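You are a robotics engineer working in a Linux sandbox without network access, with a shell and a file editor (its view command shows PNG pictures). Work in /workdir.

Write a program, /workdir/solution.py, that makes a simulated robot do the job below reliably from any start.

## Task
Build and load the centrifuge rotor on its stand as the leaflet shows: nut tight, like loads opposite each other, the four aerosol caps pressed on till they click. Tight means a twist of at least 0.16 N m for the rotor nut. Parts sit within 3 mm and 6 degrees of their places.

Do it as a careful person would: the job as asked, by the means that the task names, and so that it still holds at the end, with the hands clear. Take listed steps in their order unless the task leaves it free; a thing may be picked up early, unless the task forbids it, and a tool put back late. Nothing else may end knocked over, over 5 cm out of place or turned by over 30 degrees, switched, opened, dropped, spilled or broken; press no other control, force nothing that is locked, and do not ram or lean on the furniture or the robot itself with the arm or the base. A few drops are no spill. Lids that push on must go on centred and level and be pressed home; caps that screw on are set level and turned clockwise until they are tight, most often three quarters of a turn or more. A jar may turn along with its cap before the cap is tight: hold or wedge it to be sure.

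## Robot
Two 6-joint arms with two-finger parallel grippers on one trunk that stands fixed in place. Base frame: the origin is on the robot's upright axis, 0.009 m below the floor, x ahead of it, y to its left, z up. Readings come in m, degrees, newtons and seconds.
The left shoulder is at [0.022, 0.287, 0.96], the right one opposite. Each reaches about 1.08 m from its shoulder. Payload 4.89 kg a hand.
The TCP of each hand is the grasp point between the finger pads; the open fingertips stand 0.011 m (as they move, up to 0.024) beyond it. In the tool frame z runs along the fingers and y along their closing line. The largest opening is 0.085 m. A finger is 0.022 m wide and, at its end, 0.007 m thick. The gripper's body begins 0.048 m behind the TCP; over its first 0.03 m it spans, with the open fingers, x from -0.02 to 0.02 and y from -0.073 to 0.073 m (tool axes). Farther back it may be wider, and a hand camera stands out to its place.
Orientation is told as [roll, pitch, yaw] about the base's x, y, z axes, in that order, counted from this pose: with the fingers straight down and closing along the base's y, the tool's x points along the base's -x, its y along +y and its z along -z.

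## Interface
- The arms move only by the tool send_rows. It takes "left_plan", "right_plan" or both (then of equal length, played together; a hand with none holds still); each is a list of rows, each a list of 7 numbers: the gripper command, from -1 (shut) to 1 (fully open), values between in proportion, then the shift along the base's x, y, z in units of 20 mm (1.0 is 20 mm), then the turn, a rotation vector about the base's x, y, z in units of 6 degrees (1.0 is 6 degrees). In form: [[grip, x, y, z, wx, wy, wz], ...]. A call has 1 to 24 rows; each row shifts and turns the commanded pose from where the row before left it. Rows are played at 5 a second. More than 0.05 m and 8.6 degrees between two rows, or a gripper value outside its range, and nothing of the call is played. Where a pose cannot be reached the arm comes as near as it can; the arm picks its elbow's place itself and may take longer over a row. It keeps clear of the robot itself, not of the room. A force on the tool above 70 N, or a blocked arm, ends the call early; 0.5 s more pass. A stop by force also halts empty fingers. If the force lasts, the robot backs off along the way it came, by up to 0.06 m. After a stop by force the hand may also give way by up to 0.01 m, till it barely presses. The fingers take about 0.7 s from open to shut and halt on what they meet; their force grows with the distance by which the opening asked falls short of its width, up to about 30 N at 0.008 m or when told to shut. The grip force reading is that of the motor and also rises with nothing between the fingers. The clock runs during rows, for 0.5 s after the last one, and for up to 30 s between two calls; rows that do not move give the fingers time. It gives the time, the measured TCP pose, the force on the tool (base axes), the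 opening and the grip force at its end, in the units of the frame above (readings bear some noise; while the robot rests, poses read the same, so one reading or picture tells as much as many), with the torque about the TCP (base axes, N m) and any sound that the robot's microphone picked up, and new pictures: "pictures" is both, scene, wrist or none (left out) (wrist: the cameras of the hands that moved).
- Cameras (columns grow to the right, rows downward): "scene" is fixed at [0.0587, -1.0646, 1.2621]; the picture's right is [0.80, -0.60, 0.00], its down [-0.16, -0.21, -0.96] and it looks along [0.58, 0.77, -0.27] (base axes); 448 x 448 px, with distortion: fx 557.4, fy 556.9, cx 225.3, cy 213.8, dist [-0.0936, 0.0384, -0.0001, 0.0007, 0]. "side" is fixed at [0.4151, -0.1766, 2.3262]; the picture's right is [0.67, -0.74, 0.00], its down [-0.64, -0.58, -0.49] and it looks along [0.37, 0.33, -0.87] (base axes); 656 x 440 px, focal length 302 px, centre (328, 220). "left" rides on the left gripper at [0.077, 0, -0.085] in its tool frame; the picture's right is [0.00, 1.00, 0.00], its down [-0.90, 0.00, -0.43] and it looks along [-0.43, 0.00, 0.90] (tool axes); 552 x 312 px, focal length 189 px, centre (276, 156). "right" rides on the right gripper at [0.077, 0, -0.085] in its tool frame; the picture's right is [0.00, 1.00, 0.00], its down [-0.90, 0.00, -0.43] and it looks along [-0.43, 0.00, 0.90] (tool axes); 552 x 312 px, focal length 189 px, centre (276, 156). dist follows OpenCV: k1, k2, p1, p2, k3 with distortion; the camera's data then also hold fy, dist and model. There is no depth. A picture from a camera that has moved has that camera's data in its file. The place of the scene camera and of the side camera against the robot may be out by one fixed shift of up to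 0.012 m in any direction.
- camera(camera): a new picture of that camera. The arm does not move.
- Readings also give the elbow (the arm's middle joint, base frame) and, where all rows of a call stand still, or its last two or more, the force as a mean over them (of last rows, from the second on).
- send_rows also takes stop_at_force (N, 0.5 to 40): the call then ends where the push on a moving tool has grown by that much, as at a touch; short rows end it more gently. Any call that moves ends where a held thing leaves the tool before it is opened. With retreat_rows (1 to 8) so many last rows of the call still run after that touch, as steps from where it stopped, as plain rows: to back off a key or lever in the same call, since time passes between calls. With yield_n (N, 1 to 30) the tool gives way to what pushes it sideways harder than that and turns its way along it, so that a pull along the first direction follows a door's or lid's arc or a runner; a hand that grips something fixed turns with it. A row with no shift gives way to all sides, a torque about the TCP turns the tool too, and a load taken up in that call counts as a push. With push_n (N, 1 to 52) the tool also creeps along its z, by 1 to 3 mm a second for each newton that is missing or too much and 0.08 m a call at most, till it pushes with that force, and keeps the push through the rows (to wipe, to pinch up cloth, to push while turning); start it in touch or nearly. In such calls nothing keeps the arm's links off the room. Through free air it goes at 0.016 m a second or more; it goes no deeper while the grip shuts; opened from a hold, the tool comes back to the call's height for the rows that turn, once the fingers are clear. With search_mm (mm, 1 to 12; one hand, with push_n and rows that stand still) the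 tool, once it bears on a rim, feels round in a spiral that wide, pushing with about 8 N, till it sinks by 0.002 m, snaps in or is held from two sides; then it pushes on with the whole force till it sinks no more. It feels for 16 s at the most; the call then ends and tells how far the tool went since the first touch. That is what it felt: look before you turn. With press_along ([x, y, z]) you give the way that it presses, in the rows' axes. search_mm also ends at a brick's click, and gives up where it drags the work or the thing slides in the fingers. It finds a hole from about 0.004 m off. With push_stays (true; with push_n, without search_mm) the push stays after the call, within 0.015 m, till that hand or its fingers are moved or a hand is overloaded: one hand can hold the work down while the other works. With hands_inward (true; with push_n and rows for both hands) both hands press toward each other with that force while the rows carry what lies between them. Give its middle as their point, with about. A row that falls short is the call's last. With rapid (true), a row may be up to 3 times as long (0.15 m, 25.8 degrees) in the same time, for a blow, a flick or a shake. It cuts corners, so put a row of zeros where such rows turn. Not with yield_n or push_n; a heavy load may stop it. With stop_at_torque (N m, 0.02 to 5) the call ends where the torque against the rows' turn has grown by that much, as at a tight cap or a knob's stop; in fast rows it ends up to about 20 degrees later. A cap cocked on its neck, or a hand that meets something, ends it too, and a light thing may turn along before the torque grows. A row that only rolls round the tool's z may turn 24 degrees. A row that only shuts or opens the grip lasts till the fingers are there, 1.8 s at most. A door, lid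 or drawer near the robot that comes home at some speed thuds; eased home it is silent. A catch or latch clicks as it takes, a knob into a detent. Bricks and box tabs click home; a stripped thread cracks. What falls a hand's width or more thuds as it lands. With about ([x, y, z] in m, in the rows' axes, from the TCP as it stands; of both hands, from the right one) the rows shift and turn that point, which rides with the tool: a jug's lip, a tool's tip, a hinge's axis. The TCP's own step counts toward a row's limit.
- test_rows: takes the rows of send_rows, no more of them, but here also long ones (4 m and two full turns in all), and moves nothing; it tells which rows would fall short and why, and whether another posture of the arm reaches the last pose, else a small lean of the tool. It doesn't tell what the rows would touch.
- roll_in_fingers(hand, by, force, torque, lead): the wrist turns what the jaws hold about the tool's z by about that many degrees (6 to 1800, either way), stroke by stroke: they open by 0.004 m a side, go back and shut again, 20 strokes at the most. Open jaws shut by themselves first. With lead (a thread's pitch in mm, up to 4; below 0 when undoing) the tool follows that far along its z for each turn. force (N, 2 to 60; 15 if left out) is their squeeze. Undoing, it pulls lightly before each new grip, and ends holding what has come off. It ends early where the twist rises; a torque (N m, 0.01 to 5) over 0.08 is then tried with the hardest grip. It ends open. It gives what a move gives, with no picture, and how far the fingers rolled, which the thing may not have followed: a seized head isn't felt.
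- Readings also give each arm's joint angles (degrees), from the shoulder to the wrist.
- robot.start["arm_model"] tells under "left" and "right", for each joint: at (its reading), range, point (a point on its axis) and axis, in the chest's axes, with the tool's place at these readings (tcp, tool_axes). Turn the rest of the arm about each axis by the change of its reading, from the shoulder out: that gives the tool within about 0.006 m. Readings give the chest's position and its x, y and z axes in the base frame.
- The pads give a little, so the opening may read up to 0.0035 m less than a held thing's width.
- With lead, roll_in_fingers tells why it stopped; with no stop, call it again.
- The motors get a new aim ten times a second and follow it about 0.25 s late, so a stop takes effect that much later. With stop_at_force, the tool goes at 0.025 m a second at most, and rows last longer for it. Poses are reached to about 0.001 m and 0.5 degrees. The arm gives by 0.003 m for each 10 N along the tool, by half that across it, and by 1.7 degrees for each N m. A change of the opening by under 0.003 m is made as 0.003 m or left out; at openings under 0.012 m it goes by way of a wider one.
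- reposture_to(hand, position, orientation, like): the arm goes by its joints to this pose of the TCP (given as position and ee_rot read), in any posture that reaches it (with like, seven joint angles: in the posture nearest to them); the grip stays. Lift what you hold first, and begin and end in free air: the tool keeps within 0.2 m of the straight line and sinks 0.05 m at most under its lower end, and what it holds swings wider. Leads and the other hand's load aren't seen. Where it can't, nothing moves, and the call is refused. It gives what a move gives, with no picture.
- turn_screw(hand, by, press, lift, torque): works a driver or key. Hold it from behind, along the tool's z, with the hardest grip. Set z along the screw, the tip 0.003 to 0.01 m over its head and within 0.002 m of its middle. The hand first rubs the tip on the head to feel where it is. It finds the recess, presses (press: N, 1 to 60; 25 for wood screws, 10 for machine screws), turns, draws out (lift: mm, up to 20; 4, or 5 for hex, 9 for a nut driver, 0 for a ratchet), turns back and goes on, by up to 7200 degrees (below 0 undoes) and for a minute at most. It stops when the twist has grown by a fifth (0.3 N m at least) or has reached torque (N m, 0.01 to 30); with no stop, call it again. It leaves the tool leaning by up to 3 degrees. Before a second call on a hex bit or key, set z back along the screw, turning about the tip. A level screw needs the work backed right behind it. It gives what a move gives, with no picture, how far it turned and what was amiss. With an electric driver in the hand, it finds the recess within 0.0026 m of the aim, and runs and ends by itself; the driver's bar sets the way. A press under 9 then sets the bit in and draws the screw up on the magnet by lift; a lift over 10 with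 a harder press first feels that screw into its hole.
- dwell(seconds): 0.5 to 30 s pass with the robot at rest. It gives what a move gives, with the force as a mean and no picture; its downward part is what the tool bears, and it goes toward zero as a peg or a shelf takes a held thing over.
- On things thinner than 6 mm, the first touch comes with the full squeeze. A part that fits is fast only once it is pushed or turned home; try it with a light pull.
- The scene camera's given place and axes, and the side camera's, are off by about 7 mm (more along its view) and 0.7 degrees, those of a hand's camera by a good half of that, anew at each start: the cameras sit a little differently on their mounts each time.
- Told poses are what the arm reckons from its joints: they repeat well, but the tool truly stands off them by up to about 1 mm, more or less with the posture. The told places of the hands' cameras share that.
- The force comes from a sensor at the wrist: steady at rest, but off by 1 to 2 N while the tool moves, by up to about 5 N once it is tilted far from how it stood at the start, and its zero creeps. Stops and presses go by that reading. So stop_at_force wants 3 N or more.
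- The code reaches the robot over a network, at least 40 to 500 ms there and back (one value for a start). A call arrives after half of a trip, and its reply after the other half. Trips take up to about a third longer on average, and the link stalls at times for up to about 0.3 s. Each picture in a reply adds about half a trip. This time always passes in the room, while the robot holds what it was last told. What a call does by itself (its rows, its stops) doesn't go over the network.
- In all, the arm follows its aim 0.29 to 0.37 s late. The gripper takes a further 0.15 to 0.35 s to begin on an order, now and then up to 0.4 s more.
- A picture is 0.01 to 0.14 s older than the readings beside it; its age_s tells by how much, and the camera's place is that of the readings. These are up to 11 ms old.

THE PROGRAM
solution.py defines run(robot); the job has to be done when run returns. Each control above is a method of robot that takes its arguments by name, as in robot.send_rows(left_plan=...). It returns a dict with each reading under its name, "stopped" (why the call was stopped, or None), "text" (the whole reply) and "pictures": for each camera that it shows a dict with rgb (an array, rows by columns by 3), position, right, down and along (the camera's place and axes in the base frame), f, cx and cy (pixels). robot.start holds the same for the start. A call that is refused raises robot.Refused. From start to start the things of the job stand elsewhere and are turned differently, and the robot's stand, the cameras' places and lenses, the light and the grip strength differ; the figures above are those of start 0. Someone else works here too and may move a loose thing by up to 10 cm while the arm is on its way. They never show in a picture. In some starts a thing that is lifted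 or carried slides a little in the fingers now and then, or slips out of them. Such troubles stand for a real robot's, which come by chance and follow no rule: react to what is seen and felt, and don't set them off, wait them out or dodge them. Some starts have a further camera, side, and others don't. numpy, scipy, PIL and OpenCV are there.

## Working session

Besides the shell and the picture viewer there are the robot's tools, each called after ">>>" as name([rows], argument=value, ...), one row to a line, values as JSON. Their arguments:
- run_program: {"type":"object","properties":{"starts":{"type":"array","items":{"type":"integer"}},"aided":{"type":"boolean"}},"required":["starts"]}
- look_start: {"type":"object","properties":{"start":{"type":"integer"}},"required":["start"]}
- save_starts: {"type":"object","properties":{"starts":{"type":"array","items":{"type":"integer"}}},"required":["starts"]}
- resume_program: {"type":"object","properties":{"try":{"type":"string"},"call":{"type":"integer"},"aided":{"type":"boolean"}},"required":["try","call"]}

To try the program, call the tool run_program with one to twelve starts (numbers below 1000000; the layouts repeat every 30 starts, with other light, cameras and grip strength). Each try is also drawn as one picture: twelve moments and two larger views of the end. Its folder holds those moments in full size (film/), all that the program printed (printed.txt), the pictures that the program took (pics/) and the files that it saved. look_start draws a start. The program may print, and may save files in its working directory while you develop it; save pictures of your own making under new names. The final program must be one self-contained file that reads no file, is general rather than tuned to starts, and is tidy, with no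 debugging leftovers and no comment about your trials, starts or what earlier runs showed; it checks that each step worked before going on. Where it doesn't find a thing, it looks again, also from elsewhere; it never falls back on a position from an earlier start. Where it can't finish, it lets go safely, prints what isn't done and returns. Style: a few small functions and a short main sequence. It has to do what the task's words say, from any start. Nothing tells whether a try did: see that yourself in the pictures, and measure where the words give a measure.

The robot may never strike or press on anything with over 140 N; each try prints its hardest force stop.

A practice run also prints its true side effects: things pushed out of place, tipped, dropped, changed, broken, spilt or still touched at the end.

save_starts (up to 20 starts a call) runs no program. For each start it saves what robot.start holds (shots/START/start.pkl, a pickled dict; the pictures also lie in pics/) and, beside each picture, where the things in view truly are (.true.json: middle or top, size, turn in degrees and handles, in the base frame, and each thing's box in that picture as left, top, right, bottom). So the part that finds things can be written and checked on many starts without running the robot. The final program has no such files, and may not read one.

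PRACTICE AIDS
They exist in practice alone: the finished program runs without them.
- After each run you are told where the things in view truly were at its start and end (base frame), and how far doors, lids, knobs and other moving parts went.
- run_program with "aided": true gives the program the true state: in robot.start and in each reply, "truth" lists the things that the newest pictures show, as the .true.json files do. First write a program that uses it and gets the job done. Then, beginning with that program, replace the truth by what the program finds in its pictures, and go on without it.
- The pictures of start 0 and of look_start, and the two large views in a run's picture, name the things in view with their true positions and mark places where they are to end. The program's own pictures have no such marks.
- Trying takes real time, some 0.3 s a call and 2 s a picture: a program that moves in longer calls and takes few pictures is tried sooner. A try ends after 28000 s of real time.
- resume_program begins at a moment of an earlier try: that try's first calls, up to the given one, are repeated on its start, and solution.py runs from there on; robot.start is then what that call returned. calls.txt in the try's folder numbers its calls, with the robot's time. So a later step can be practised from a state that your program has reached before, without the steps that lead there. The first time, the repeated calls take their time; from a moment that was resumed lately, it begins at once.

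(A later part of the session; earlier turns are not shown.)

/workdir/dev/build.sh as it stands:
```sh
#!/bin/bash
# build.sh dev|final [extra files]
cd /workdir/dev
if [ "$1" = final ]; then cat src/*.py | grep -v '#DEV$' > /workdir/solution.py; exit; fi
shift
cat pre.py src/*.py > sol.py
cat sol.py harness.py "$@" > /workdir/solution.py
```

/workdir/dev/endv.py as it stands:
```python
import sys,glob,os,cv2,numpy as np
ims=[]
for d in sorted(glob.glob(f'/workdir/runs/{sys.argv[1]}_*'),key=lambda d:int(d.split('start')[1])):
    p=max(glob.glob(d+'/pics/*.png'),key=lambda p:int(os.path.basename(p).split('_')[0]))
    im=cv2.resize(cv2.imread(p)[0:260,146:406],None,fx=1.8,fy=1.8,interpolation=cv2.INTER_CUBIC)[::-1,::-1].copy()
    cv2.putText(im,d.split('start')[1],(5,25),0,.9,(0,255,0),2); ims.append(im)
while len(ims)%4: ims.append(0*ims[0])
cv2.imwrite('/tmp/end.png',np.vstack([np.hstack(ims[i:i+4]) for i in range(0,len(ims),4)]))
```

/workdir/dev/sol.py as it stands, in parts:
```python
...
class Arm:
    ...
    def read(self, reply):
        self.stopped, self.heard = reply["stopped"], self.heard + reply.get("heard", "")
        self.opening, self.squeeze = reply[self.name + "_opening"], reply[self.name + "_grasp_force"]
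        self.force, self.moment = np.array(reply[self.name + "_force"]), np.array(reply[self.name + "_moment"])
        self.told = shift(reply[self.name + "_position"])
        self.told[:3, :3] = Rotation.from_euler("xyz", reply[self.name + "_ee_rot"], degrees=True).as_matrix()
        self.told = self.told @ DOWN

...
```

```bash
cd /workdir/dev; grep -A12 -m1 "lowered" /workdir/runs/034_start139/log.txt | cut -c1-230
```

```text
127s cpu3 lowered [ 0.5 -0.   0.1] [-0.1, -0.1, -0.2]
128s cpu3   #70 l1  [889.4 126.5 837.6] [0.0, -20.6, -29.7] F [2.6, -0.6, -5.5] M [0.02, -0.07, -0.08] o 0.036 29 
131s cpu3   #71 l23 {'stop_at_torque': 0.1} [889.6 126.4 841.8] [0.2, -20.4, -27.4] F [-1.2, 0.5, -4.4] M [0.07, 0.07, -0.08] o 0.036 28.7 STOP row 11 (left hand): the torque grew by the amount asked
132s cpu3   #72 l1  [889.3 126.7 838.4] [-0.2, -20.7, -29.6] F [-0.6, -0.2, -3.8] M [0.12, 0.01, -0.04] o 0.036 28.9 
136s cpu3   #73 l23 {'stop_at_torque': 0.1} [889.7 126.6 840.2] [0.3, -20.5, -33.8] F [-0.8, 0.5, -5.1] M [0.12, 0.01, -0.02] o 0.036 29.2 STOP row 17 (left hand): the torque grew by the amount asked
136s cpu3 play 2.37 -3.99
137s cpu3   #74 l2  [889.3 126.6 837.8] [0.0, -20.5, -30.7] F [-0.2, 0.0, -4.1] M [0.04, 0.07, -0.07] o 0.036 28.6 
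138s cpu3   #75 l1  [889.4 126.7 837.9] [0.0, -20.5, -30.7] F [-0.4, -0.4, 0.6] M [0.09, 0.03, -0.06] o 0.0468 0.1 
139s cpu3   #76 l3  [897.1 122.2 885.8] [0.0, -20.4, -30.7] F [-1.0, 0.1, 0.4] M [0.02, -0.05, -0.06] o 0.0468 0.1 
139s cpu3 [5] target stand [-0.1  0.3  0. ] [0.0, 0.0, -1.1] 0.714
139s cpu3 [6] seated cross 0.707
139s cpu3 == checkpoint call 77 nut
139s cpu4 plan nut 3.6 left (33, 10, 0) [ 665.8 -180.8    0. ] [893.  124.5 103.5] True
```

```bash
cd /workdir/dev; ./build.sh final; python3 lint.py; awk 'length>120' /workdir/solution.py | wc -l; grep -n -E "note\(|snap\(|DEV|open\(|pickle" /workdir/solution.py; cp /workdir/solution.py final_v4.py; md5sum /workdir/solution.py; diff final_v3.py final_v4.py
```

```text
undefined set() 1859
0
d4b8a39b917431ffb238b3dd4193292f  /workdir/solution.py
1549a1550,1561
> def centre_on_drive(cross):
>     """Feels for both ends of the held cross's play on its drive, and sets it down midway between them."""
>     arm, seated, ends = cross.holder, cross.T, []
>     for way in (1, -1):
>         tools = [tool_for(cross, raised(seated, 0.002) @ turn(Z, way * angle)) for angle in np.arange(0, 7, 0.3)]
>         arm.follow(tools[:1])
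>         arm.follow(tools[1:], stop_at_torque=0.1)
>         ends.append(gap(seated, cross.T)[1][2])
>     tool = tool_for(cross, seated @ turn(Z, np.mean(ends) if np.ptp(ends) > 4.5 else 0))
>     arm.follow([raised(tool, 0.002), tool])
> 
> 
1615a1628,1629
>     if seat.kind is CROSS:
>         centre_on_drive(move.part)
```

>>> run_program(starts=[169,170,171,172,173,174,175,176,177,178,179,180])

```text
start 169: the program ran to its end; ended at 1044 s after 469 calls; force stops 0; side effects: none; picture: runs/035_start169/film.png
truly, at the start (base frame, m): rotor stand middle [0.893, 0.125, 0.797], turned -1.0 degrees; rotor cross middle [0.882, -0.103, 0.765], turned 95.0 degrees; rotor bucket middle [0.911, 0.299, 0.779], turned -83.0 degrees; yellow tube adapter middle [0.709, 0.544, 0.783], turned 174.0 degrees; short yellow sample tube middle [0.724, -0.038, 0.788], turned -87.0 degrees; short yellow sample tube middle [0.726, -0.076, 0.788], turned -87.0 degrees; rotor bucket middle [0.906, 0.398, 0.779], turned -80.0 degrees; red tube adapter middle [0.681, 0.253, 0.783], turned -133.0 degrees; long red sample tube middle [0.727, -0.114, 0.8], turned -87.0 degrees; rotor bucket middle [0.97, 0.517, 0.779], turned 133.0 degrees; yellow tube adapter middle [1.123, 0.377, 0.783], turned 44.0 degrees; short yellow sample tube middle [0.729, -0.152, 0.788], turned -87.0 degrees; short yellow sample tube middle [0.731, -0.19, 0.788], turned -87.0 degrees; rotor bucket middle [0.734, 0.392, 0.779], turned -9.0 degrees; red tube adapter middle [0.782, 0.555, 0.783], turned -106.0 degrees; long red sample tube middle [0.732, -0.228, 0.8], turned -87.0 degrees
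truly, at the end (base frame, m): rotor stand middle [0.893, 0.125, 0.797], turned -1.0 degrees; rotor cross middle [0.893, 0.126, 0.815], turned 89.0 degrees; rotor bucket middle [0.894, 0.197, 0.793], turned -90.0 degrees; yellow tube adapter middle [0.894, 0.198, 0.802], turned 90.0 degrees; short yellow sample tube middle [0.904, 0.054, 0.834], turned -45.0 degrees; short yellow sample tube middle [0.881, 0.055, 0.834], turned -62.0 degrees; rotor bucket middle [0.893, 0.054, 0.793], turned -90.0 degrees; red tube adapter middle [0.964, 0.126, 0.802], turned 179.0 degrees; long red sample tube middle [0.965, 0.126, 0.828], turned -57.0 degrees; rotor bucket middle [0.821, 0.127, 0.793], turned -1.0 degrees; yellow tube adapter middle [0.893, 0.054, 0.802], turned 90.0 degrees; short yellow sample tube middle [0.905, 0.199, 0.834], turned -28.0 degrees; short yellow sample tube middle [0.882, 0.199, 0.834], turned -27.0 degrees; rotor bucket middle [0.964, 0.126, 0.793], turned -1.0 degrees; red tube adapter middle [0.821, 0.126, 0.802], turned 180.0 degrees; long red sample tube middle [0.823, 0.126, 0.828], turned -70.0 degrees
Done.

start 170: the program ran to its end; ended at 1118 s after 532 calls; force stops 0; side effects: none; picture: runs/035_start170/film.png
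truly, at the start (base frame, m): rotor stand middle [0.887, -0.088, 0.792], turned -4.0 degrees; rotor cross middle [0.897, -0.345, 0.76], turned -5.0 degrees; rotor bucket middle [0.827, 0.197, 0.774], turned -1.0 degrees; yellow tube adapter middle [0.973, 0.086, 0.778], turned 171.0 degrees; short yellow sample tube middle [0.734, -0.218, 0.783], turned -86.0 degrees; short yellow sample tube middle [0.737, -0.256, 0.783], turned -86.0 degrees; rotor bucket middle [0.799, 0.278, 0.774], turned -76.0 degrees; red tube adapter middle [0.688, 0.086, 0.778], turned 49.0 degrees; long red sample tube middle [0.74, -0.294, 0.795], turned -86.0 degrees; rotor bucket middle [0.779, 0.073, 0.774], turned 111.0 degrees; yellow tube adapter middle [1.049, 0.408, 0.778], turned -65.0 degrees; short yellow sample tube middle [0.743, -0.332, 0.783], turned -86.0 degrees; short yellow sample tube middle [0.745, -0.37, 0.783], turned -86.0 degrees; rotor bucket middle [0.899, 0.302, 0.774], turned 145.0 degrees; red tube adapter middle [0.88, 0.116, 0.778], turned -173.0 degrees; long red sample tube middle [0.748, -0.408, 0.795], turned -86.0 degrees
truly, at the end (base frame, m): rotor stand middle [0.887, -0.088, 0.792], turned -4.0 degrees; rotor cross middle [0.887, -0.087, 0.809], turned -4.0 degrees; rotor bucket middle [0.883, -0.159, 0.787], turned 86.0 degrees; yellow tube adapter middle [0.883, -0.159, 0.797], turned 86.0 degrees; short yellow sample tube middle [0.871, -0.157, 0.828], turned -89.0 degrees; short yellow sample tube middle [0.894, -0.159, 0.828], turned -133.0 degrees; rotor bucket middle [0.892, -0.016, 0.787], turned -94.0 degrees; red tube adapter middle [0.958, -0.093, 0.797], turned -4.0 degrees; long red sample tube middle [0.959, -0.093, 0.823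], turned -76.0 degrees; rotor bucket middle [0.958, -0.093, 0.787], turned -4.0 degrees; yellow tube adapter middle [0.892, -0.015, 0.797], turned -94.0 degrees; short yellow sample tube middle [0.903, -0.015, 0.828], turned 2.0 degrees; short yellow sample tube middle [0.881, -0.014, 0.828], turned -31.0 degrees; rotor bucket middle [0.814, -0.083, 0.787], turned 176.0 degrees; red tube adapter middle [0.815, -0.083, 0.797], turned 176.0 degrees; long red sample tube middle [0.816, -0.082, 0.823], turned -65.0 degrees
Done.

start 171: the program ran to its end; ended at 1175 s after 529 calls; force stops 0; side effects: none; picture: runs/035_start171/film.png
truly, at the start (base frame, m): rotor stand middle [0.901, 0.096, 0.792], turned -88.0 degrees; rotor cross middle [0.945, -0.168, 0.76], turned -158.0 degrees; rotor bucket middle [0.719, 0.126, 0.774], turned -151.0 degrees; yellow tube adapter middle [0.68, 0.371, 0.779], turned 62.0 degrees; short yellow sample tube middle [0.756, -0.077, 0.783], turned -87.0 degrees; short yellow sample tube middle [0.757, -0.115, 0.783], turned -87.0 degrees; rotor bucket middle [0.954, 0.277, 0.774], turned -26.0 degrees; red tube adapter middle [0.667, 0.217, 0.779], turned -127.0 degrees; long red sample tube middle [0.759, -0.153, 0.796], turned -87.0 degrees; rotor bucket middle [0.927, 0.385, 0.774], turned -95.0 degrees; yellow tube adapter middle [1.046, 0.31, 0.779], turned -12.0 degrees; short yellow sample tube middle [0.761, -0.191, 0.783], turned -87.0 degrees; short yellow sample tube middle [0.763, -0.229, 0.783], turned -87.0 degrees; rotor bucket middle [0.981, 0.485, 0.774], turned -43.0 degrees; red tube adapter middle [0.832, 0.521, 0.779], turned -14.0 degrees; long red sample tube middle [0.765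, -0.267, 0.796], turned -87.0 degrees
truly, at the end (base frame, m): rotor stand middle [0.901, 0.096, 0.792], turned -88.0 degrees; rotor cross middle [0.9, 0.096, 0.81], turned -179.0 degrees; rotor bucket middle [0.899, 0.168, 0.788], turned -89.0 degrees; yellow tube adapter middle [0.902, 0.025, 0.798], turned 92.0 degrees; short yellow sample tube middle [0.913, 0.025, 0.829], turned -39.0 degrees; short yellow sample tube middle [0.89, 0.023, 0.829], turned -54.0 degrees; rotor bucket middle [0.973, 0.098, 0.788], turned 1.0 degrees; red tube adapter middle [0.827, 0.096, 0.798], turned -179.0 degrees; long red sample tube middle [0.971, 0.097, 0.824], turned -74.0 degrees; rotor bucket middle [0.902, 0.024, 0.788], turned -88.0 degrees; yellow tube adapter middle [0.899, 0.168, 0.798], turned -88.0 degrees; short yellow sample tube middle [0.91, 0.17, 0.829], turned -41.0 degrees; short yellow sample tube middle [0.888, 0.169, 0.829], turned -25.0 degrees; rotor bucket middle [0.827, 0.095, 0.788], turned -179.0 degrees; red tube adapter middle [0.972, 0.098, 0.798], turned 1.0 degrees; long red sample tube middle [0.828, 0.095, 0.824], turned -53.0 degrees
Done.

start 172: the program ran to its end; ended at 940 s after 455 calls; force stops 0; side effects: none; picture: runs/035_start172/film.png
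truly, at the start (base frame, m): rotor stand middle [0.856, 0.113, 0.798], turned -81.0 degrees; rotor cross middle [0.908, -0.149, 0.766], turned 180.0 degrees; rotor bucket middle [0.918, 0.28, 0.78], turned -86.0 degrees; yellow tube adapter middle [0.684, 0.208, 0.784], turned -173.0 degrees; short yellow sample tube middle [0.732, -0.108, 0.789], turned -84.0 degrees; short yellow sample tube middle [0.737, -0.146, 0.789], turned -84.0 degrees; rotor bucket middle [0.911, 0.357, 0.78], turned 9.0 degrees; red tube adapter middle [0.673, 0.483, 0.784], turned -175.0 degrees; long red sample tube middle [0.741, -0.184, 0.802], turned -84.0 degrees; rotor bucket middle [0.738, 0.408, 0.78], turned -132.0 degrees; yellow tube adapter middle [0.635, 0.315, 0.784], turned 115.0 degrees; short yellow sample tube middle [0.745, -0.221, 0.789], turned -84.0 degrees; short yellow sample tube middle [0.749, -0.259, 0.789], turned -84.0 degrees; rotor bucket middle [0.951, 0.502, 0.78], turned -125.0 degrees; red tube adapter middle [0.828, 0.386, 0.784], turned -92.0 degrees; long red sample tube middle [0.754, -0.297, 0.802], turned -84.0 degrees
truly, at the end (base frame, m): rotor stand middle [0.856, 0.113, 0.798], turned -81.0 degrees; rotor cross middle [0.856, 0.113, 0.816], turned -171.0 degrees; rotor bucket middle [0.868, 0.043, 0.794], turned -81.0 degrees; yellow tube adapter middle [0.845, 0.185, 0.803], turned 100.0 degrees; short yellow sample tube middle [0.878, 0.044, 0.835], turned -46.0 degrees; short yellow sample tube middle [0.856, 0.041, 0.835], turned -43.0 degrees; rotor bucket middle [0.784, 0.102, 0.794], turned 10.0 degrees; red tube adapter middle [0.926, 0.125, 0.803], turned -171.0 degrees; long red sample tube middle [0.927, 0.125, 0.829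], turned -36.0 degrees; rotor bucket middle [0.926, 0.125, 0.794], turned -171.0 degrees; yellow tube adapter middle [0.867, 0.043, 0.803], turned 99.0 degrees; short yellow sample tube middle [0.856, 0.186, 0.835], turned -44.0 degrees; short yellow sample tube middle [0.834, 0.181, 0.835], turned -13.0 degrees; rotor bucket middle [0.845, 0.185, 0.794], turned -81.0 degrees; red tube adapter middle [0.785, 0.102, 0.803], turned -170.0 degrees; long red sample tube middle [0.787, 0.103, 0.829], turned -55.0 degrees
Done.

start 173: the program ran to its end; ended at 1184 s after 490 calls; force stops 0; side effects: none; picture: runs/035_start173/film.png
truly, at the start (base frame, m): rotor stand middle [0.86, -0.137, 0.799], turned -96.0 degrees; rotor cross middle [0.873, -0.384, 0.767], turned 103.0 degrees; rotor bucket middle [0.923, 0.015, 0.781], turned -115.0 degrees; yellow tube adapter middle [1.024, 0.028, 0.786], turned 51.0 degrees; short yellow sample tube middle [0.705, -0.316, 0.79], turned -96.0 degrees; short yellow sample tube middle [0.701, -0.354, 0.79], turned -96.0 degrees; rotor bucket middle [0.921, 0.096, 0.781], turned -103.0 degrees; red tube adapter middle [0.71, -0.105, 0.786], turned 10.0 degrees; long red sample tube middle [0.697, -0.392, 0.803], turned -96.0 degrees; rotor bucket middle [0.836, 0.135, 0.781], turned -98.0 degrees; yellow tube adapter middle [0.828, 0.054, 0.786], turned 17.0 degrees; short yellow sample tube middle [0.693, -0.429, 0.79], turned -96.0 degrees; short yellow sample tube middle [0.689, -0.467, 0.79], turned -96.0 degrees; rotor bucket middle [0.985, 0.244, 0.781], turned -68.0 degrees; red tube adapter middle [0.77, 0.266, 0.786], turned -174.0 degrees; long red sample tube middle [0.685, -0.505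, 0.803], turned -96.0 degrees
truly, at the end (base frame, m): rotor stand middle [0.86, -0.137, 0.799], turned -96.0 degrees; rotor cross middle [0.861, -0.136, 0.817], turned 84.0 degrees; rotor bucket middle [0.854, -0.208, 0.795], turned -96.0 degrees; yellow tube adapter middle [0.854, -0.208, 0.804], turned 85.0 degrees; short yellow sample tube middle [0.856, -0.064, 0.836], turned -163.0 degrees; short yellow sample tube middle [0.865, -0.208, 0.836], turned -85.0 degrees; rotor bucket middle [0.868, -0.065, 0.795], turned -96.0 degrees; red tube adapter middle [0.932, -0.144, 0.804], turned -6.0 degrees; long red sample tube middle [0.93, -0.144, 0.83], turned -73.0 degrees; rotor bucket middle [0.933, -0.144, 0.795], turned 174.0 degrees; yellow tube adapter middle [0.867, -0.066, 0.804], turned 84.0 degrees; short yellow sample tube middle [0.879, -0.067, 0.836], turned -12.0 degrees; short yellow sample tube middle [0.842, -0.205, 0.836], turned -12.0 degrees; rotor bucket middle [0.789, -0.129, 0.795], turned 174.0 degrees; red tube adapter middle [0.789, -0.129, 0.804], turned 174.0 degrees; long red sample tube middle [0.791, -0.129, 0.83], turned -73.0 degrees
Done.

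start 174: the program ran to its end; ended at 1444 s after 632 calls; force stops 0; side effects: none; picture: runs/035_start174/film.png
truly, at the start (base frame, m): rotor stand middle [0.872, -0.143, 0.795], turned -100.0 degrees; rotor cross middle [0.882, -0.478, 0.763], turned 166.0 degrees; rotor bucket middle [0.684, -0.074, 0.777], turned 13.0 degrees; yellow tube adapter middle [0.683, 0.063, 0.781], turned -170.0 degrees; short yellow sample tube middle [0.705, -0.316, 0.786], turned -97.0 degrees; short yellow sample tube middle [0.701, -0.354, 0.786], turned -97.0 degrees; rotor bucket middle [1.04, 0.228, 0.777], turned -3.0 degrees; red tube adapter middle [0.877, 0.119, 0.781], turned 88.0 degrees; long red sample tube middle [0.696, -0.392, 0.798], turned -97.0 degrees; rotor bucket middle [0.97, 0.147, 0.777], turned -103.0 degrees; yellow tube adapter middle [0.895, 0.01, 0.781], turned 49.0 degrees; short yellow sample tube middle [0.691, -0.43, 0.786], turned -97.0 degrees; short yellow sample tube middle [0.687, -0.467, 0.786], turned -97.0 degrees; rotor bucket middle [0.974, 0.002, 0.777], turned 77.0 degrees; red tube adapter middle [0.972, 0.213, 0.781], turned 53.0 degrees; long red sample tube middle [0.682, -0.505, 0.798], turned -97.0 degrees
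truly, at the end (base frame, m): rotor stand middle [0.872, -0.143, 0.795], turned -100.0 degrees; rotor cross middle [0.872, -0.143, 0.812], turned 169.0 degrees; rotor bucket middle [0.943, -0.156, 0.79], turned -12.0 degrees; yellow tube adapter middle [0.887, -0.073, 0.8], turned -102.0 degrees; short yellow sample tube middle [0.876, -0.07, 0.831], turned -171.0 degrees; short yellow sample tube middle [0.87, -0.217, 0.831], turned -3.0 degrees; rotor bucket middle [0.858, -0.212, 0.79], turned -102.0 degrees; red tube adapter middle [0.802, -0.129, 0.8], turned 169.0 degrees; long red sample tube middle [0.804, -0.129, 0.826], turned -63.0 degrees; rotor bucket middle [0.802, -0.129, 0.79], turned -11.0 degrees; yellow tube adapter middle [0.858, -0.213, 0.8], turned 78.0 degrees; short yellow sample tube middle [0.847, -0.212, 0.831], turned -19.0 degrees; short yellow sample tube middle [0.898, -0.075, 0.831], turned -3.0 degrees; rotor bucket middle [0.887, -0.073, 0.79], turned 78.0 degrees; red tube adapter middle [0.943, -0.156, 0.8], turned -12.0 degrees; long red sample tube middle [0.941, -0.156, 0.826], turned -49.0 degrees
Done.

start 175: the program ran to its end; ended at 983 s after 458 calls; force stops 0; side effects: none; picture: runs/035_start175/film.png
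truly, at the start (base frame, m): rotor stand middle [0.834, -0.002, 0.791], turned -91.0 degrees; rotor cross middle [0.873, -0.268, 0.759], turned -25.0 degrees; rotor bucket middle [0.97, 0.152, 0.773], turned -104.0 degrees; yellow tube adapter middle [0.979, -0.033, 0.778], turned -5.0 degrees; short yellow sample tube middle [0.714, -0.2, 0.782], turned -91.0 degrees; short yellow sample tube middle [0.713, -0.238, 0.782], turned -91.0 degrees; rotor bucket middle [0.928, 0.238, 0.773], turned -90.0 degrees; red tube adapter middle [0.876, 0.157, 0.778], turned -153.0 degrees; long red sample tube middle [0.712, -0.276, 0.795], turned -91.0 degrees; rotor bucket middle [1.011, 0.338, 0.773], turned 29.0 degrees; yellow tube adapter middle [0.903, 0.3, 0.778], turned 83.0 degrees; short yellow sample tube middle [0.712, -0.314, 0.782], turned -91.0 degrees; short yellow sample tube middle [0.711, -0.352, 0.782], turned -91.0 degrees; rotor bucket middle [0.822, 0.341, 0.773], turned -5.0 degrees; red tube adapter middle [0.689, 0.208, 0.778], turned -94.0 degrees; long red sample tube middle [0.711, -0.39, 0.795], turned -91.0 degrees
truly, at the end (base frame, m): rotor stand middle [0.834, -0.002, 0.791], turned -91.0 degrees; rotor cross middle [0.834, -0.002, 0.809], turned -1.0 degrees; rotor bucket middle [0.833, -0.073, 0.787], turned -92.0 degrees; yellow tube adapter middle [0.833, -0.074, 0.796], turned 88.0 degrees; short yellow sample tube middle [0.846, 0.071, 0.828], turned -45.0 degrees; short yellow sample tube middle [0.822, 0.072, 0.828], turned -92.0 degrees; rotor bucket middle [0.834, 0.069, 0.787], turned -91.0 degrees; red tube adapter middle [0.905, -0.003, 0.796], turned 179.0 degrees; long red sample tube middle [0.906, -0.003, 0.822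], turned -76.0 degrees; rotor bucket middle [0.761, 0.0, 0.787], turned -1.0 degrees; yellow tube adapter middle [0.834, 0.07, 0.796], turned 89.0 degrees; short yellow sample tube middle [0.844, -0.076, 0.828], turned -17.0 degrees; short yellow sample tube middle [0.821, -0.074, 0.828], turned -17.0 degrees; rotor bucket middle [0.905, -0.003, 0.787], turned -1.0 degrees; red tube adapter middle [0.762, 0.001, 0.796], turned 179.0 degrees; long red sample tube middle [0.763, 0.0, 0.822], turned -67.0 degrees
Done.

start 176: the program ran to its end; ended at 1011 s after 464 calls; force stops 0; side effects: none; picture: runs/035_start176/film.png
truly, at the start (base frame, m): rotor stand middle [0.822, 0.069, 0.791], turned -76.0 degrees; rotor cross middle [0.885, -0.206, 0.759], turned -84.0 degrees; rotor bucket middle [0.798, 0.246, 0.773], turned -88.0 degrees; yellow tube adapter middle [0.891, 0.243, 0.777], turned -179.0 degrees; short yellow sample tube middle [0.685, -0.109, 0.782], turned -85.0 degrees; short yellow sample tube middle [0.688, -0.147, 0.782], turned -85.0 degrees; rotor bucket middle [0.86, 0.369, 0.773], turned -95.0 degrees; red tube adapter middle [0.907, 0.449, 0.777], turned 5.0 degrees; long red sample tube middle [0.691, -0.185, 0.794], turned -85.0 degrees; rotor bucket middle [0.591, 0.452, 0.773], turned -156.0 degrees; yellow tube adapter middle [0.707, 0.245, 0.777], turned 119.0 degrees; short yellow sample tube middle [0.694, -0.223, 0.782], turned -85.0 degrees; short yellow sample tube middle [0.697, -0.261, 0.782], turned -85.0 degrees; rotor bucket middle [0.777, 0.458, 0.773], turned -86.0 degrees; red tube adapter middle [0.952, 0.36, 0.777], turned 177.0 degrees; long red sample tube middle [0.7, -0.299,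 0.794], turned -85.0 degrees
truly, at the end (base frame, m): rotor stand middle [0.822, 0.069, 0.791], turned -76.0 degrees; rotor cross middle [0.822, 0.069, 0.808], turned -77.0 degrees; rotor bucket middle [0.838, -0.001, 0.786], turned -77.0 degrees; yellow tube adapter middle [0.806, 0.139, 0.796], turned 103.0 degrees; short yellow sample tube middle [0.85, -0.001, 0.827], turned -42.0 degrees; short yellow sample tube middle [0.827, -0.006, 0.827], turned -89.0 degrees; rotor bucket middle [0.752, 0.052, 0.786], turned -167.0 degrees; red tube adapter middle [0.892, 0.086, 0.796], turned 13.0 degrees; long red sample tube middle [0.893, 0.086, 0.822], turned -44.0 degrees; rotor bucket middle [0.891, 0.085, 0.786], turned -167.0 degrees; yellow tube adapter middle [0.838, -0.001, 0.796], turned 103.0 degrees; short yellow sample tube middle [0.817, 0.14, 0.827], turned -44.0 degrees; short yellow sample tube middle [0.795, 0.135, 0.827], turned -12.0 degrees; rotor bucket middle [0.806, 0.139, 0.786], turned -77.0 degrees; red tube adapter middle [0.753, 0.052, 0.796], turned -167.0 degrees; long red sample tube middle [0.754, 0.053, 0.822], turned -54.0 degrees
Done.

start 177: the program ran to its end; ended at 1092 s after 505 calls; force stops 0; side effects: none; picture: runs/035_start177/film.png
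truly, at the start (base frame, m): rotor stand middle [0.848, -0.012, 0.787], turned -86.0 degrees; rotor cross middle [0.914, -0.302, 0.755], turned 131.0 degrees; rotor bucket middle [0.987, 0.228, 0.769], turned -166.0 degrees; yellow tube adapter middle [0.99, 0.076, 0.773], turned -78.0 degrees; short yellow sample tube middle [0.727, -0.216, 0.778], turned -86.0 degrees; short yellow sample tube middle [0.729, -0.254, 0.778], turned -86.0 degrees; rotor bucket middle [0.895, 0.185, 0.769], turned -101.0 degrees; red tube adapter middle [0.793, 0.197, 0.773], turned -39.0 degrees; long red sample tube middle [0.732, -0.292, 0.79], turned -86.0 degrees; rotor bucket middle [0.792, 0.287, 0.769], turned -9.0 degrees; yellow tube adapter middle [0.719, 0.174, 0.773], turned 175.0 degrees; short yellow sample tube middle [0.734, -0.33, 0.778], turned -86.0 degrees; short yellow sample tube middle [0.737, -0.368, 0.778], turned -86.0 degrees; rotor bucket middle [1.062, 0.375, 0.769], turned -71.0 degrees; red tube adapter middle [0.677, 0.296, 0.773], turned 115.0 degrees; long red sample tube middle [0.74, -0.406, 0.79], turned -86.0 degrees
truly, at the end (base frame, m): rotor stand middle [0.848, -0.012, 0.787], turned -86.0 degrees; rotor cross middle [0.848, -0.012, 0.804], turned -175.0 degrees; rotor bucket middle [0.853, -0.083, 0.782], turned 94.0 degrees; yellow tube adapter middle [0.853, -0.083, 0.792], turned -85.0 degrees; short yellow sample tube middle [0.853, 0.06, 0.823], turned -38.0 degrees; short yellow sample tube middle [0.831, 0.058, 0.823], turned -80.0 degrees; rotor bucket middle [0.842, 0.059, 0.782], turned -85.0 degrees; red tube adapter middle [0.919, -0.007, 0.792], turned 5.0 degrees; long red sample tube middle [0.918, -0.007, 0.818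], turned -69.0 degrees; rotor bucket middle [0.92, -0.007, 0.782], turned 5.0 degrees; yellow tube adapter middle [0.842, 0.059, 0.792], turned 95.0 degrees; short yellow sample tube middle [0.864, -0.083, 0.823], turned -7.0 degrees; short yellow sample tube middle [0.841, -0.085, 0.823], turned -8.0 degrees; rotor bucket middle [0.775, -0.017, 0.782], turned -175.0 degrees; red tube adapter middle [0.776, -0.017, 0.792], turned 5.0 degrees; long red sample tube middle [0.777, -0.016, 0.818], turned -50.0 degrees
Done.

start 178: the program ran to its end; ended at 1208 s after 545 calls; force stops 0; side effects: none; picture: runs/035_start178/film.png
truly, at the start (base frame, m): rotor stand middle [0.828, -0.032, 0.791], turned -90.0 degrees; rotor cross middle [0.871, -0.292, 0.759], turned -138.0 degrees; rotor bucket middle [0.645, -0.008, 0.773], turned 162.0 degrees; yellow tube adapter middle [0.992, 0.088, 0.778], turned 5.0 degrees; short yellow sample tube middle [0.696, -0.196, 0.782], turned -89.0 degrees; short yellow sample tube middle [0.696, -0.234, 0.782], turned -89.0 degrees; rotor bucket middle [0.892, 0.214, 0.773], turned -91.0 degrees; red tube adapter middle [0.88, 0.124, 0.778], turned 120.0 degrees; long red sample tube middle [0.696, -0.272, 0.795], turned -89.0 degrees; rotor bucket middle [0.661, 0.287, 0.773], turned 165.0 degrees; yellow tube adapter middle [0.979, 0.313, 0.778], turned 30.0 degrees; short yellow sample tube middle [0.697, -0.31, 0.782], turned -89.0 degrees; short yellow sample tube middle [0.697, -0.348, 0.782], turned -89.0 degrees; rotor bucket middle [0.935, 0.402, 0.773], turned 28.0 degrees; red tube adapter middle [0.76, 0.264, 0.778], turned -71.0 degrees; long red sample tube middle [0.698, -0.386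, 0.795], turned -89.0 degrees
truly, at the end (base frame, m): rotor stand middle [0.828, -0.032, 0.791], turned -90.0 degrees; rotor cross middle [0.828, -0.032, 0.809], turned -90.0 degrees; rotor bucket middle [0.9, -0.032, 0.787], turned 180.0 degrees; yellow tube adapter middle [0.829, -0.104, 0.797], turned -91.0 degrees; short yellow sample tube middle [0.841, 0.039, 0.828], turned -45.0 degrees; short yellow sample tube middle [0.818, 0.04, 0.828], turned -90.0 degrees; rotor bucket middle [0.829, 0.041, 0.787], turned -90.0 degrees; red tube adapter middle [0.756, -0.031, 0.797], turned 0.0 degrees; long red sample tube middle [0.901, -0.033, 0.823], turned -74.0 degrees; rotor bucket middle [0.829, -0.104, 0.787], turned 90.0 degrees; yellow tube adapter middle [0.829, 0.041, 0.797], turned -91.0 degrees; short yellow sample tube middle [0.84, -0.106, 0.828], turned -16.0 degrees; short yellow sample tube middle [0.817, -0.105, 0.828], turned -1.0 degrees; rotor bucket middle [0.755, -0.031, 0.787], turned 0.0 degrees; red tube adapter middle [0.9, -0.033, 0.797], turned 0.0 degrees; long red sample tube middle [0.758, -0.03, 0.823], turned -64.0 degrees
Done.

start 179: the program ran to its end; ended at 1067 s after 460 calls; force stops 0; side effects: none; picture: runs/035_start179/film.png
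truly, at the start (base frame, m): rotor stand middle [0.856, 0.018, 0.804], turned -87.0 degrees; rotor cross middle [0.874, -0.293, 0.772], turned -69.0 degrees; rotor bucket middle [1.027, 0.019, 0.786], turned -176.0 degrees; yellow tube adapter middle [0.705, -0.024, 0.79], turned -104.0 degrees; short yellow sample tube middle [0.717, -0.175, 0.795], turned -89.0 degrees; short yellow sample tube middle [0.717, -0.213, 0.795], turned -89.0 degrees; rotor bucket middle [0.936, 0.177, 0.786], turned -82.0 degrees; red tube adapter middle [0.676, 0.047, 0.79], turned -152.0 degrees; long red sample tube middle [0.718, -0.251, 0.808], turned -89.0 degrees; rotor bucket middle [0.814, 0.341, 0.786], turned 179.0 degrees; yellow tube adapter middle [0.946, 0.332, 0.79], turned -38.0 degrees; short yellow sample tube middle [0.719, -0.289, 0.795], turned -89.0 degrees; short yellow sample tube middle [0.719, -0.327, 0.795], turned -89.0 degrees; rotor bucket middle [1.007, 0.408, 0.786], turned 110.0 degrees; red tube adapter middle [0.694, 0.125, 0.79], turned -26.0 degrees; long red sample tube middle [0.72, -0.365, 0.808], turned -89.0 degrees
truly, at the end (base frame, m): rotor stand middle [0.856, 0.018, 0.804], turned -87.0 degrees; rotor cross middle [0.856, 0.018, 0.822], turned -89.0 degrees; rotor bucket middle [0.854, 0.09, 0.8], turned 91.0 degrees; yellow tube adapter middle [0.858, -0.054, 0.809], turned -89.0 degrees; short yellow sample tube middle [0.847, -0.053, 0.841], turned -90.0 degrees; short yellow sample tube middle [0.869, -0.053, 0.841], turned -132.0 degrees; rotor bucket middle [0.859, -0.054, 0.8], turned -89.0 degrees; red tube adapter middle [0.784, 0.017, 0.809], turned -178.0 degrees; long red sample tube middle [0.927, 0.02, 0.835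], turned -60.0 degrees; rotor bucket middle [0.928, 0.02, 0.8], turned -178.0 degrees; yellow tube adapter middle [0.854, 0.089, 0.809], turned -89.0 degrees; short yellow sample tube middle [0.866, 0.088, 0.841], turned -42.0 degrees; short yellow sample tube middle [0.843, 0.088, 0.841], turned -27.0 degrees; rotor bucket middle [0.783, 0.017, 0.8], turned 2.0 degrees; red tube adapter middle [0.927, 0.02, 0.809], turned 2.0 degrees; long red sample tube middle [0.785, 0.018, 0.835], turned -72.0 degrees
Done.

start 180: the program ran to its end; ended at 938 s after 458 calls; force stops 0; side effects: none; picture: runs/035_start180/film.png
truly, at the start (base frame, m): rotor stand middle [0.849, -0.04, 0.803], turned -86.0 degrees; rotor cross middle [0.89, -0.305, 0.771], turned -100.0 degrees; rotor bucket middle [0.933, 0.159, 0.785], turned -90.0 degrees; yellow tube adapter middle [0.996, -0.015, 0.789], turned 29.0 degrees; short yellow sample tube middle [0.727, -0.243, 0.794], turned -86.0 degrees; short yellow sample tube middle [0.73, -0.281, 0.794], turned -86.0 degrees; rotor bucket middle [0.849, 0.154, 0.785], turned -155.0 degrees; red tube adapter middle [0.66, 0.097, 0.789], turned 141.0 degrees; long red sample tube middle [0.732, -0.319, 0.806], turned -86.0 degrees; rotor bucket middle [0.624, 0.341, 0.785], turned -109.0 degrees; yellow tube adapter middle [0.973, 0.318, 0.789], turned 17.0 degrees; short yellow sample tube middle [0.734, -0.357, 0.794], turned -86.0 degrees; short yellow sample tube middle [0.737, -0.395, 0.794], turned -86.0 degrees; rotor bucket middle [0.895, 0.316, 0.785], turned -173.0 degrees; red tube adapter middle [0.775, 0.131, 0.789], turned -140.0 degrees; long red sample tube middle [0.739, -0.433,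 0.806], turned -86.0 degrees
truly, at the end (base frame, m): rotor stand middle [0.849, -0.04, 0.803], turned -86.0 degrees; rotor cross middle [0.849, -0.04, 0.82], turned -86.0 degrees; rotor bucket middle [0.844, 0.031, 0.798], turned -86.0 degrees; yellow tube adapter middle [0.852, -0.111, 0.808], turned 94.0 degrees; short yellow sample tube middle [0.832, 0.031, 0.839], turned -26.0 degrees; short yellow sample tube middle [0.863, -0.111, 0.839], turned -9.0 degrees; rotor bucket middle [0.853, -0.112, 0.798], turned -86.0 degrees; red tube adapter middle [0.777, -0.045, 0.808], turned -177.0 degrees; long red sample tube middle [0.778, -0.045, 0.834], turned -59.0 degrees; rotor bucket middle [0.92, -0.036, 0.798], turned -176.0 degrees; yellow tube adapter middle [0.844, 0.031, 0.808], turned -86.0 degrees; short yellow sample tube middle [0.84, -0.111, 0.839], turned -7.0 degrees; short yellow sample tube middle [0.855, 0.032, 0.839], turned -8.0 degrees; rotor bucket middle [0.776, -0.045, 0.798], turned -177.0 degrees; red tube adapter middle [0.92, -0.036, 0.808], turned -176.0 degrees; long red sample tube middle [0.92, -0.035, 0.834], turned -22.0 degrees
Done.
```

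```bash
cd /workdir/dev; python3 - <<'EOF' | sed 's/np.float64//g'
import re
s=open('chk32.py').read()
new='''D={169:"893 125 797 -1;893 126 815 89;b894 197 793 -90;a894 198 802 90;y904 54 834;y881 55 834;b893 54 793 -90;a964 126 802 179;r965 126 828;b821 127 793 -1;a893 54 802 90;y905 199 834;y882 199 834;b964 126 793 -1;a821 126 802 180;r823 126 828",
170:"887 -88 792 -4;887 -87 809 -4;b883 -159 787 86;a883 -159 797 86;y871 -157 828;y894 -159 828;b892 -16 787 -94;a958 -93 797 -4;r959 -93 823;b958 -93 787 -4;a892 -15 797 -94;y903 -15 828;y881 -14 828;b814 -83 787 176;a815 -83 797 176;r816 -82 823",
171:"901 96 792 -88;900 96 810 -179;b899 168 788 -89;a902 25 798 92;y913 25 829;y890 23 829;b973 98 788 1;a827 96 798 -179;r971 97 824;b902 24 788 -88;a899 168 798 -88;y910 170 829;y888 169 829;b827 95 788 -179;a972 98 798 1;r828 95 824",
172:"856 113 798 -81;856 113 816 -171;b868 43 794 -81;a845 185 803 100;y878 44 835;y856 41 835;b784 102 794 10;a926 125 803 -171;r927 125 829;b926 125 794 -171;a867 43 803 99;y856 186 835;y834 181 835;b845 185 794 -81;a785 102 803 -170;r787 103 829",
173:"860 -137 799 -96;861 -136 817 84;b854 -208 795 -96;a854 -208 804 85;y856 -64 836;y865 -208 836;b868 -65 795 -96;a932 -144 804 -6;r930 -144 830;b933 -144 795 174;a867 -66 804 84;y879 -67 836;y842 -205 836;b789 -129 795 174;a789 -129 804 174;r791 -129 830",
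174:"872 -143 795 -100;872 -143 812 169;b943 -156 790 -12;a887 -73 800 -102;y876 -70 831;y870 -217 831;b858 -212 790 -102;a802 -129 800 169;r804 -129 826;b802 -129 790 -11;a858 -213 800 78;y847 -212 831;y898 -75 831;b887 -73 790 78;a943 -156 800 -12;r941 -156 826",
175:"834 -2 791 -91;834 -2 809 -1;b833 -73 787 -92;a833 -74 796 88;y846 71 828;y822 72 828;b834 69 787 -91;a905 -3 796 179;r906 -3 822;b761 0 787 -1;a834 70 796 89;y844 -76 828;y821 -74 828;b905 -3 787 -1;a762 1 796 179;r763 0 822",
176:"822 69 791 -76;822 69 808 -77;b838 -1 786 -77;a806 139 796 103;y850 -1 827;y827 -6 827;b752 52 786 -167;a892 86 796 13;r893 86 822;b891 85 786 -167;a838 -1 796 103;y817 140 827;y795 135 827;b806 139 786 -77;a753 52 796 -167;r754 53 822",
177:"848 -12 787 -86;848 -12 804 -175;b853 -83 782 94;a853 -83 792 -85;y853 60 823;y831 58 823;b842 59 782 -85;a919 -7 792 5;r918 -7 818;b920 -7 782 5;a842 59 792 95;y864 -83 823;y841 -85 823;b775 -17 782 -175;a776 -17 792 5;r777 -16 818",
178:"828 -32 791 -90;828 -32 809 -90;b900 -32 787 180;a829 -104 797 -91;y841 39 828;y818 40 828;b829 41 787 -90;a756 -31 797 0;r901 -33 823;b829 -104 787 90;a829 41 797 -91;y840 -106 828;y817 -105 828;b755 -31 787 0;a900 -33 797 0;r758 -30 823",
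179:"856 18 804 -87;856 18 822 -89;b854 90 800 91;a858 -54 809 -89;y847 -53 841;y869 -53 841;b859 -54 800 -89;a784 17 809 -178;r927 20 835;b928 20 800 -178;a854 89 809 -89;y866 88 841;y843 88 841;b783 17 800 2;a927 20 809 2;r785 18 835",
180:"849 -40 803 -86;849 -40 820 -86;b844 31 798 -86;a852 -111 808 94;y832 31 839;y863 -111 839;b853 -112 798 -86;a777 -45 808 -177;r778 -45 834;b920 -36 798 -176;a844 31 808 -86;y840 -111 839;y855 32 839;b776 -45 798 -177;a920 -36 808 -176;r920 -35 834"}
H='''
exec(re.sub(r'D=\{.*?\}\nH=',new,s,flags=re.S))
EOF
python3 endv.py 035
for r in /workdir/runs/035_*; do echo "${r##*start}" $(awk '{if ($2-t>14 && $2>150) printf "%d:%d-%d ", $1, t, $2; t=$2}' $r/calls.txt); done
```

```text
169 {'b': (1.1), 'a': (1.2), 'y': (1.1), 'r': (2.1)} cross 1.0 18.0 deg 1.0
170 {'b': (1.2), 'a': (1.3), 'y': (1.5), 'r': (1.1)} cross 1.0 17.0 deg 0.0
171 {'b': (1.1), 'a': (1.3), 'y': (1.4), 'r': (1.4)} cross 1.0 18.0 deg 1.0
172 {'b': (1.0), 'a': (1.0), 'y': (2.1), 'r': (2.5)} cross 0.0 18.0 deg 1.0
173 {'b': (0.8), 'a': (1.3), 'y': (2.1), 'r': (2.3)} cross 1.4 18.0 deg 1.0
174 {'b': (1.5), 'a': (1.2), 'y': (1.4), 'r': (2.3)} cross 0.0 17.0 deg 2.0
175 {'b': (1.6), 'a': (1.5), 'y': (2.2), 'r': (1.5)} cross 0.0 18.0 deg 1.0
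176 {'b': (1.4), 'a': (1.2), 'y': (2.6), 'r': (2.0)} cross 0.0 17.0 deg 1.0
177 {'b': (0.9), 'a': (1.0), 'y': (1.0), 'r': (2.0)} cross 0.0 17.0 deg 1.0
178 {'b': (1.5), 'a': (1.2), 'y': (2.2), 'r': (2.2)} cross 0.0 18.0 deg 1.0
179 {'b': (1.5), 'a': (1.1), 'y': (2.3), 'r': (2.1)} cross 0.0 18.0 deg 2.0
180 {'b': (0.7), 'a': (1.5), 'y': (2.2), 'r': (1.6)} cross 0.0 17.0 deg 1.0
relative to the stand
169 {'b': '2.5 (-1.0 +2.2)', 'a': '2.5 (-1.0 +2.2)', 'y': '2.3 (+2.2 +0.8)', 'r': '2.3 (-0.0 +2.3)'} 0.0
170 {'b': '1.3 (-0.9 +1.0)', 'a': '1.3 (-0.9 +1.0)', 'y': '2.1 (-2.1 +0.4)', 'r': '1.3 (-0.8 -1.0)'} 0.0
171 {'b': '2.5 (+2.0 -1.6)', 'a': '3.2 (+2.0 -2.6)', 'y': '2.1 (+0.6 -2.0)', 'r': '2.5 (-2.0 -1.4)'} -1.0
172 {'b': '1.3 (-1.0 +0.9)', 'a': '1.3 (-1.0 +0.9)', 'y': '1.5 (-1.4 -0.4)', 'r': '2.5 (-2.3 -0.9)'} 0.0
173 {'b': '1.6 (-0.8 +1.5)', 'a': '1.6 (-0.8 +1.5)', 'y': '2.6 (-2.5 +0.7)', 'r': '2.6 (-2.5 -0.7)'} 0.0
174 {'b': '2.7 (-0.5 -2.6)', 'a': '2.7 (-0.5 -2.6)', 'y': '2.8 (+0.6 -2.8)', 'r': '3.3 (-2.6 -2.0)'} -1.0
175 {'b': '1.6 (-1.0 +1.2)', 'a': '1.7 (+0.0 -1.7)', 'y': '2.5 (+1.8 +1.8)', 'r': '1.2 (-1.0 -0.8)'} 0.0
176 {'b': '1.7 (-1.2 -1.2)', 'a': '1.4 (-0.2 -1.4)', 'y': '3.0 (+2.7 -1.3)', 'r': '2.3 (-2.1 -0.9)'} -1.0
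177 {'b': '1.3 (-0.8 +1.0)', 'a': '1.3 (-0.8 +1.0)', 'y': '1.6 (-0.5 +1.5)', 'r': '1.8 (-1.8 +0.1)'} 1.0
178 {'a': '1.4 (+1.0 -1.0)', 'y': '2.1 (+2.0 +0.5)', 'b': '1.4 (+1.0 -1.0)', 'r': '2.8 (-2.0 -2.0)'} 0.0
179 {'b': '3.0 (+1.0 -2.8)', 'a': '2.8 (-0.0 -2.8)', 'y': '3.4 (-2.6 -2.1)', 'r': '3.9 (-1.1 -3.7)'} -2.0
180 {'b': '1.3 (-0.9 -1.0)', 'a': '2.2 (-1.0 -2.0)', 'y': '3.0 (-1.8 -2.4)', 'r': '0.8 (-0.8 +0.0)'} 0.0
169 399:900-918
170 254:551-575 464:962-980
171
172 343:707-725
173 173:446-462 376:917-935 397:982-1001
174 198:464-489 299:690-707 467:1049-1068 505:1151-1169 572:1314-1332
175 413:879-897
176 176:405-423 406:866-883 425:918-936
177 340:719-737 383:820-838 419:906-924
178
179 358:815-833 397:907-925 418:964-982
180
```

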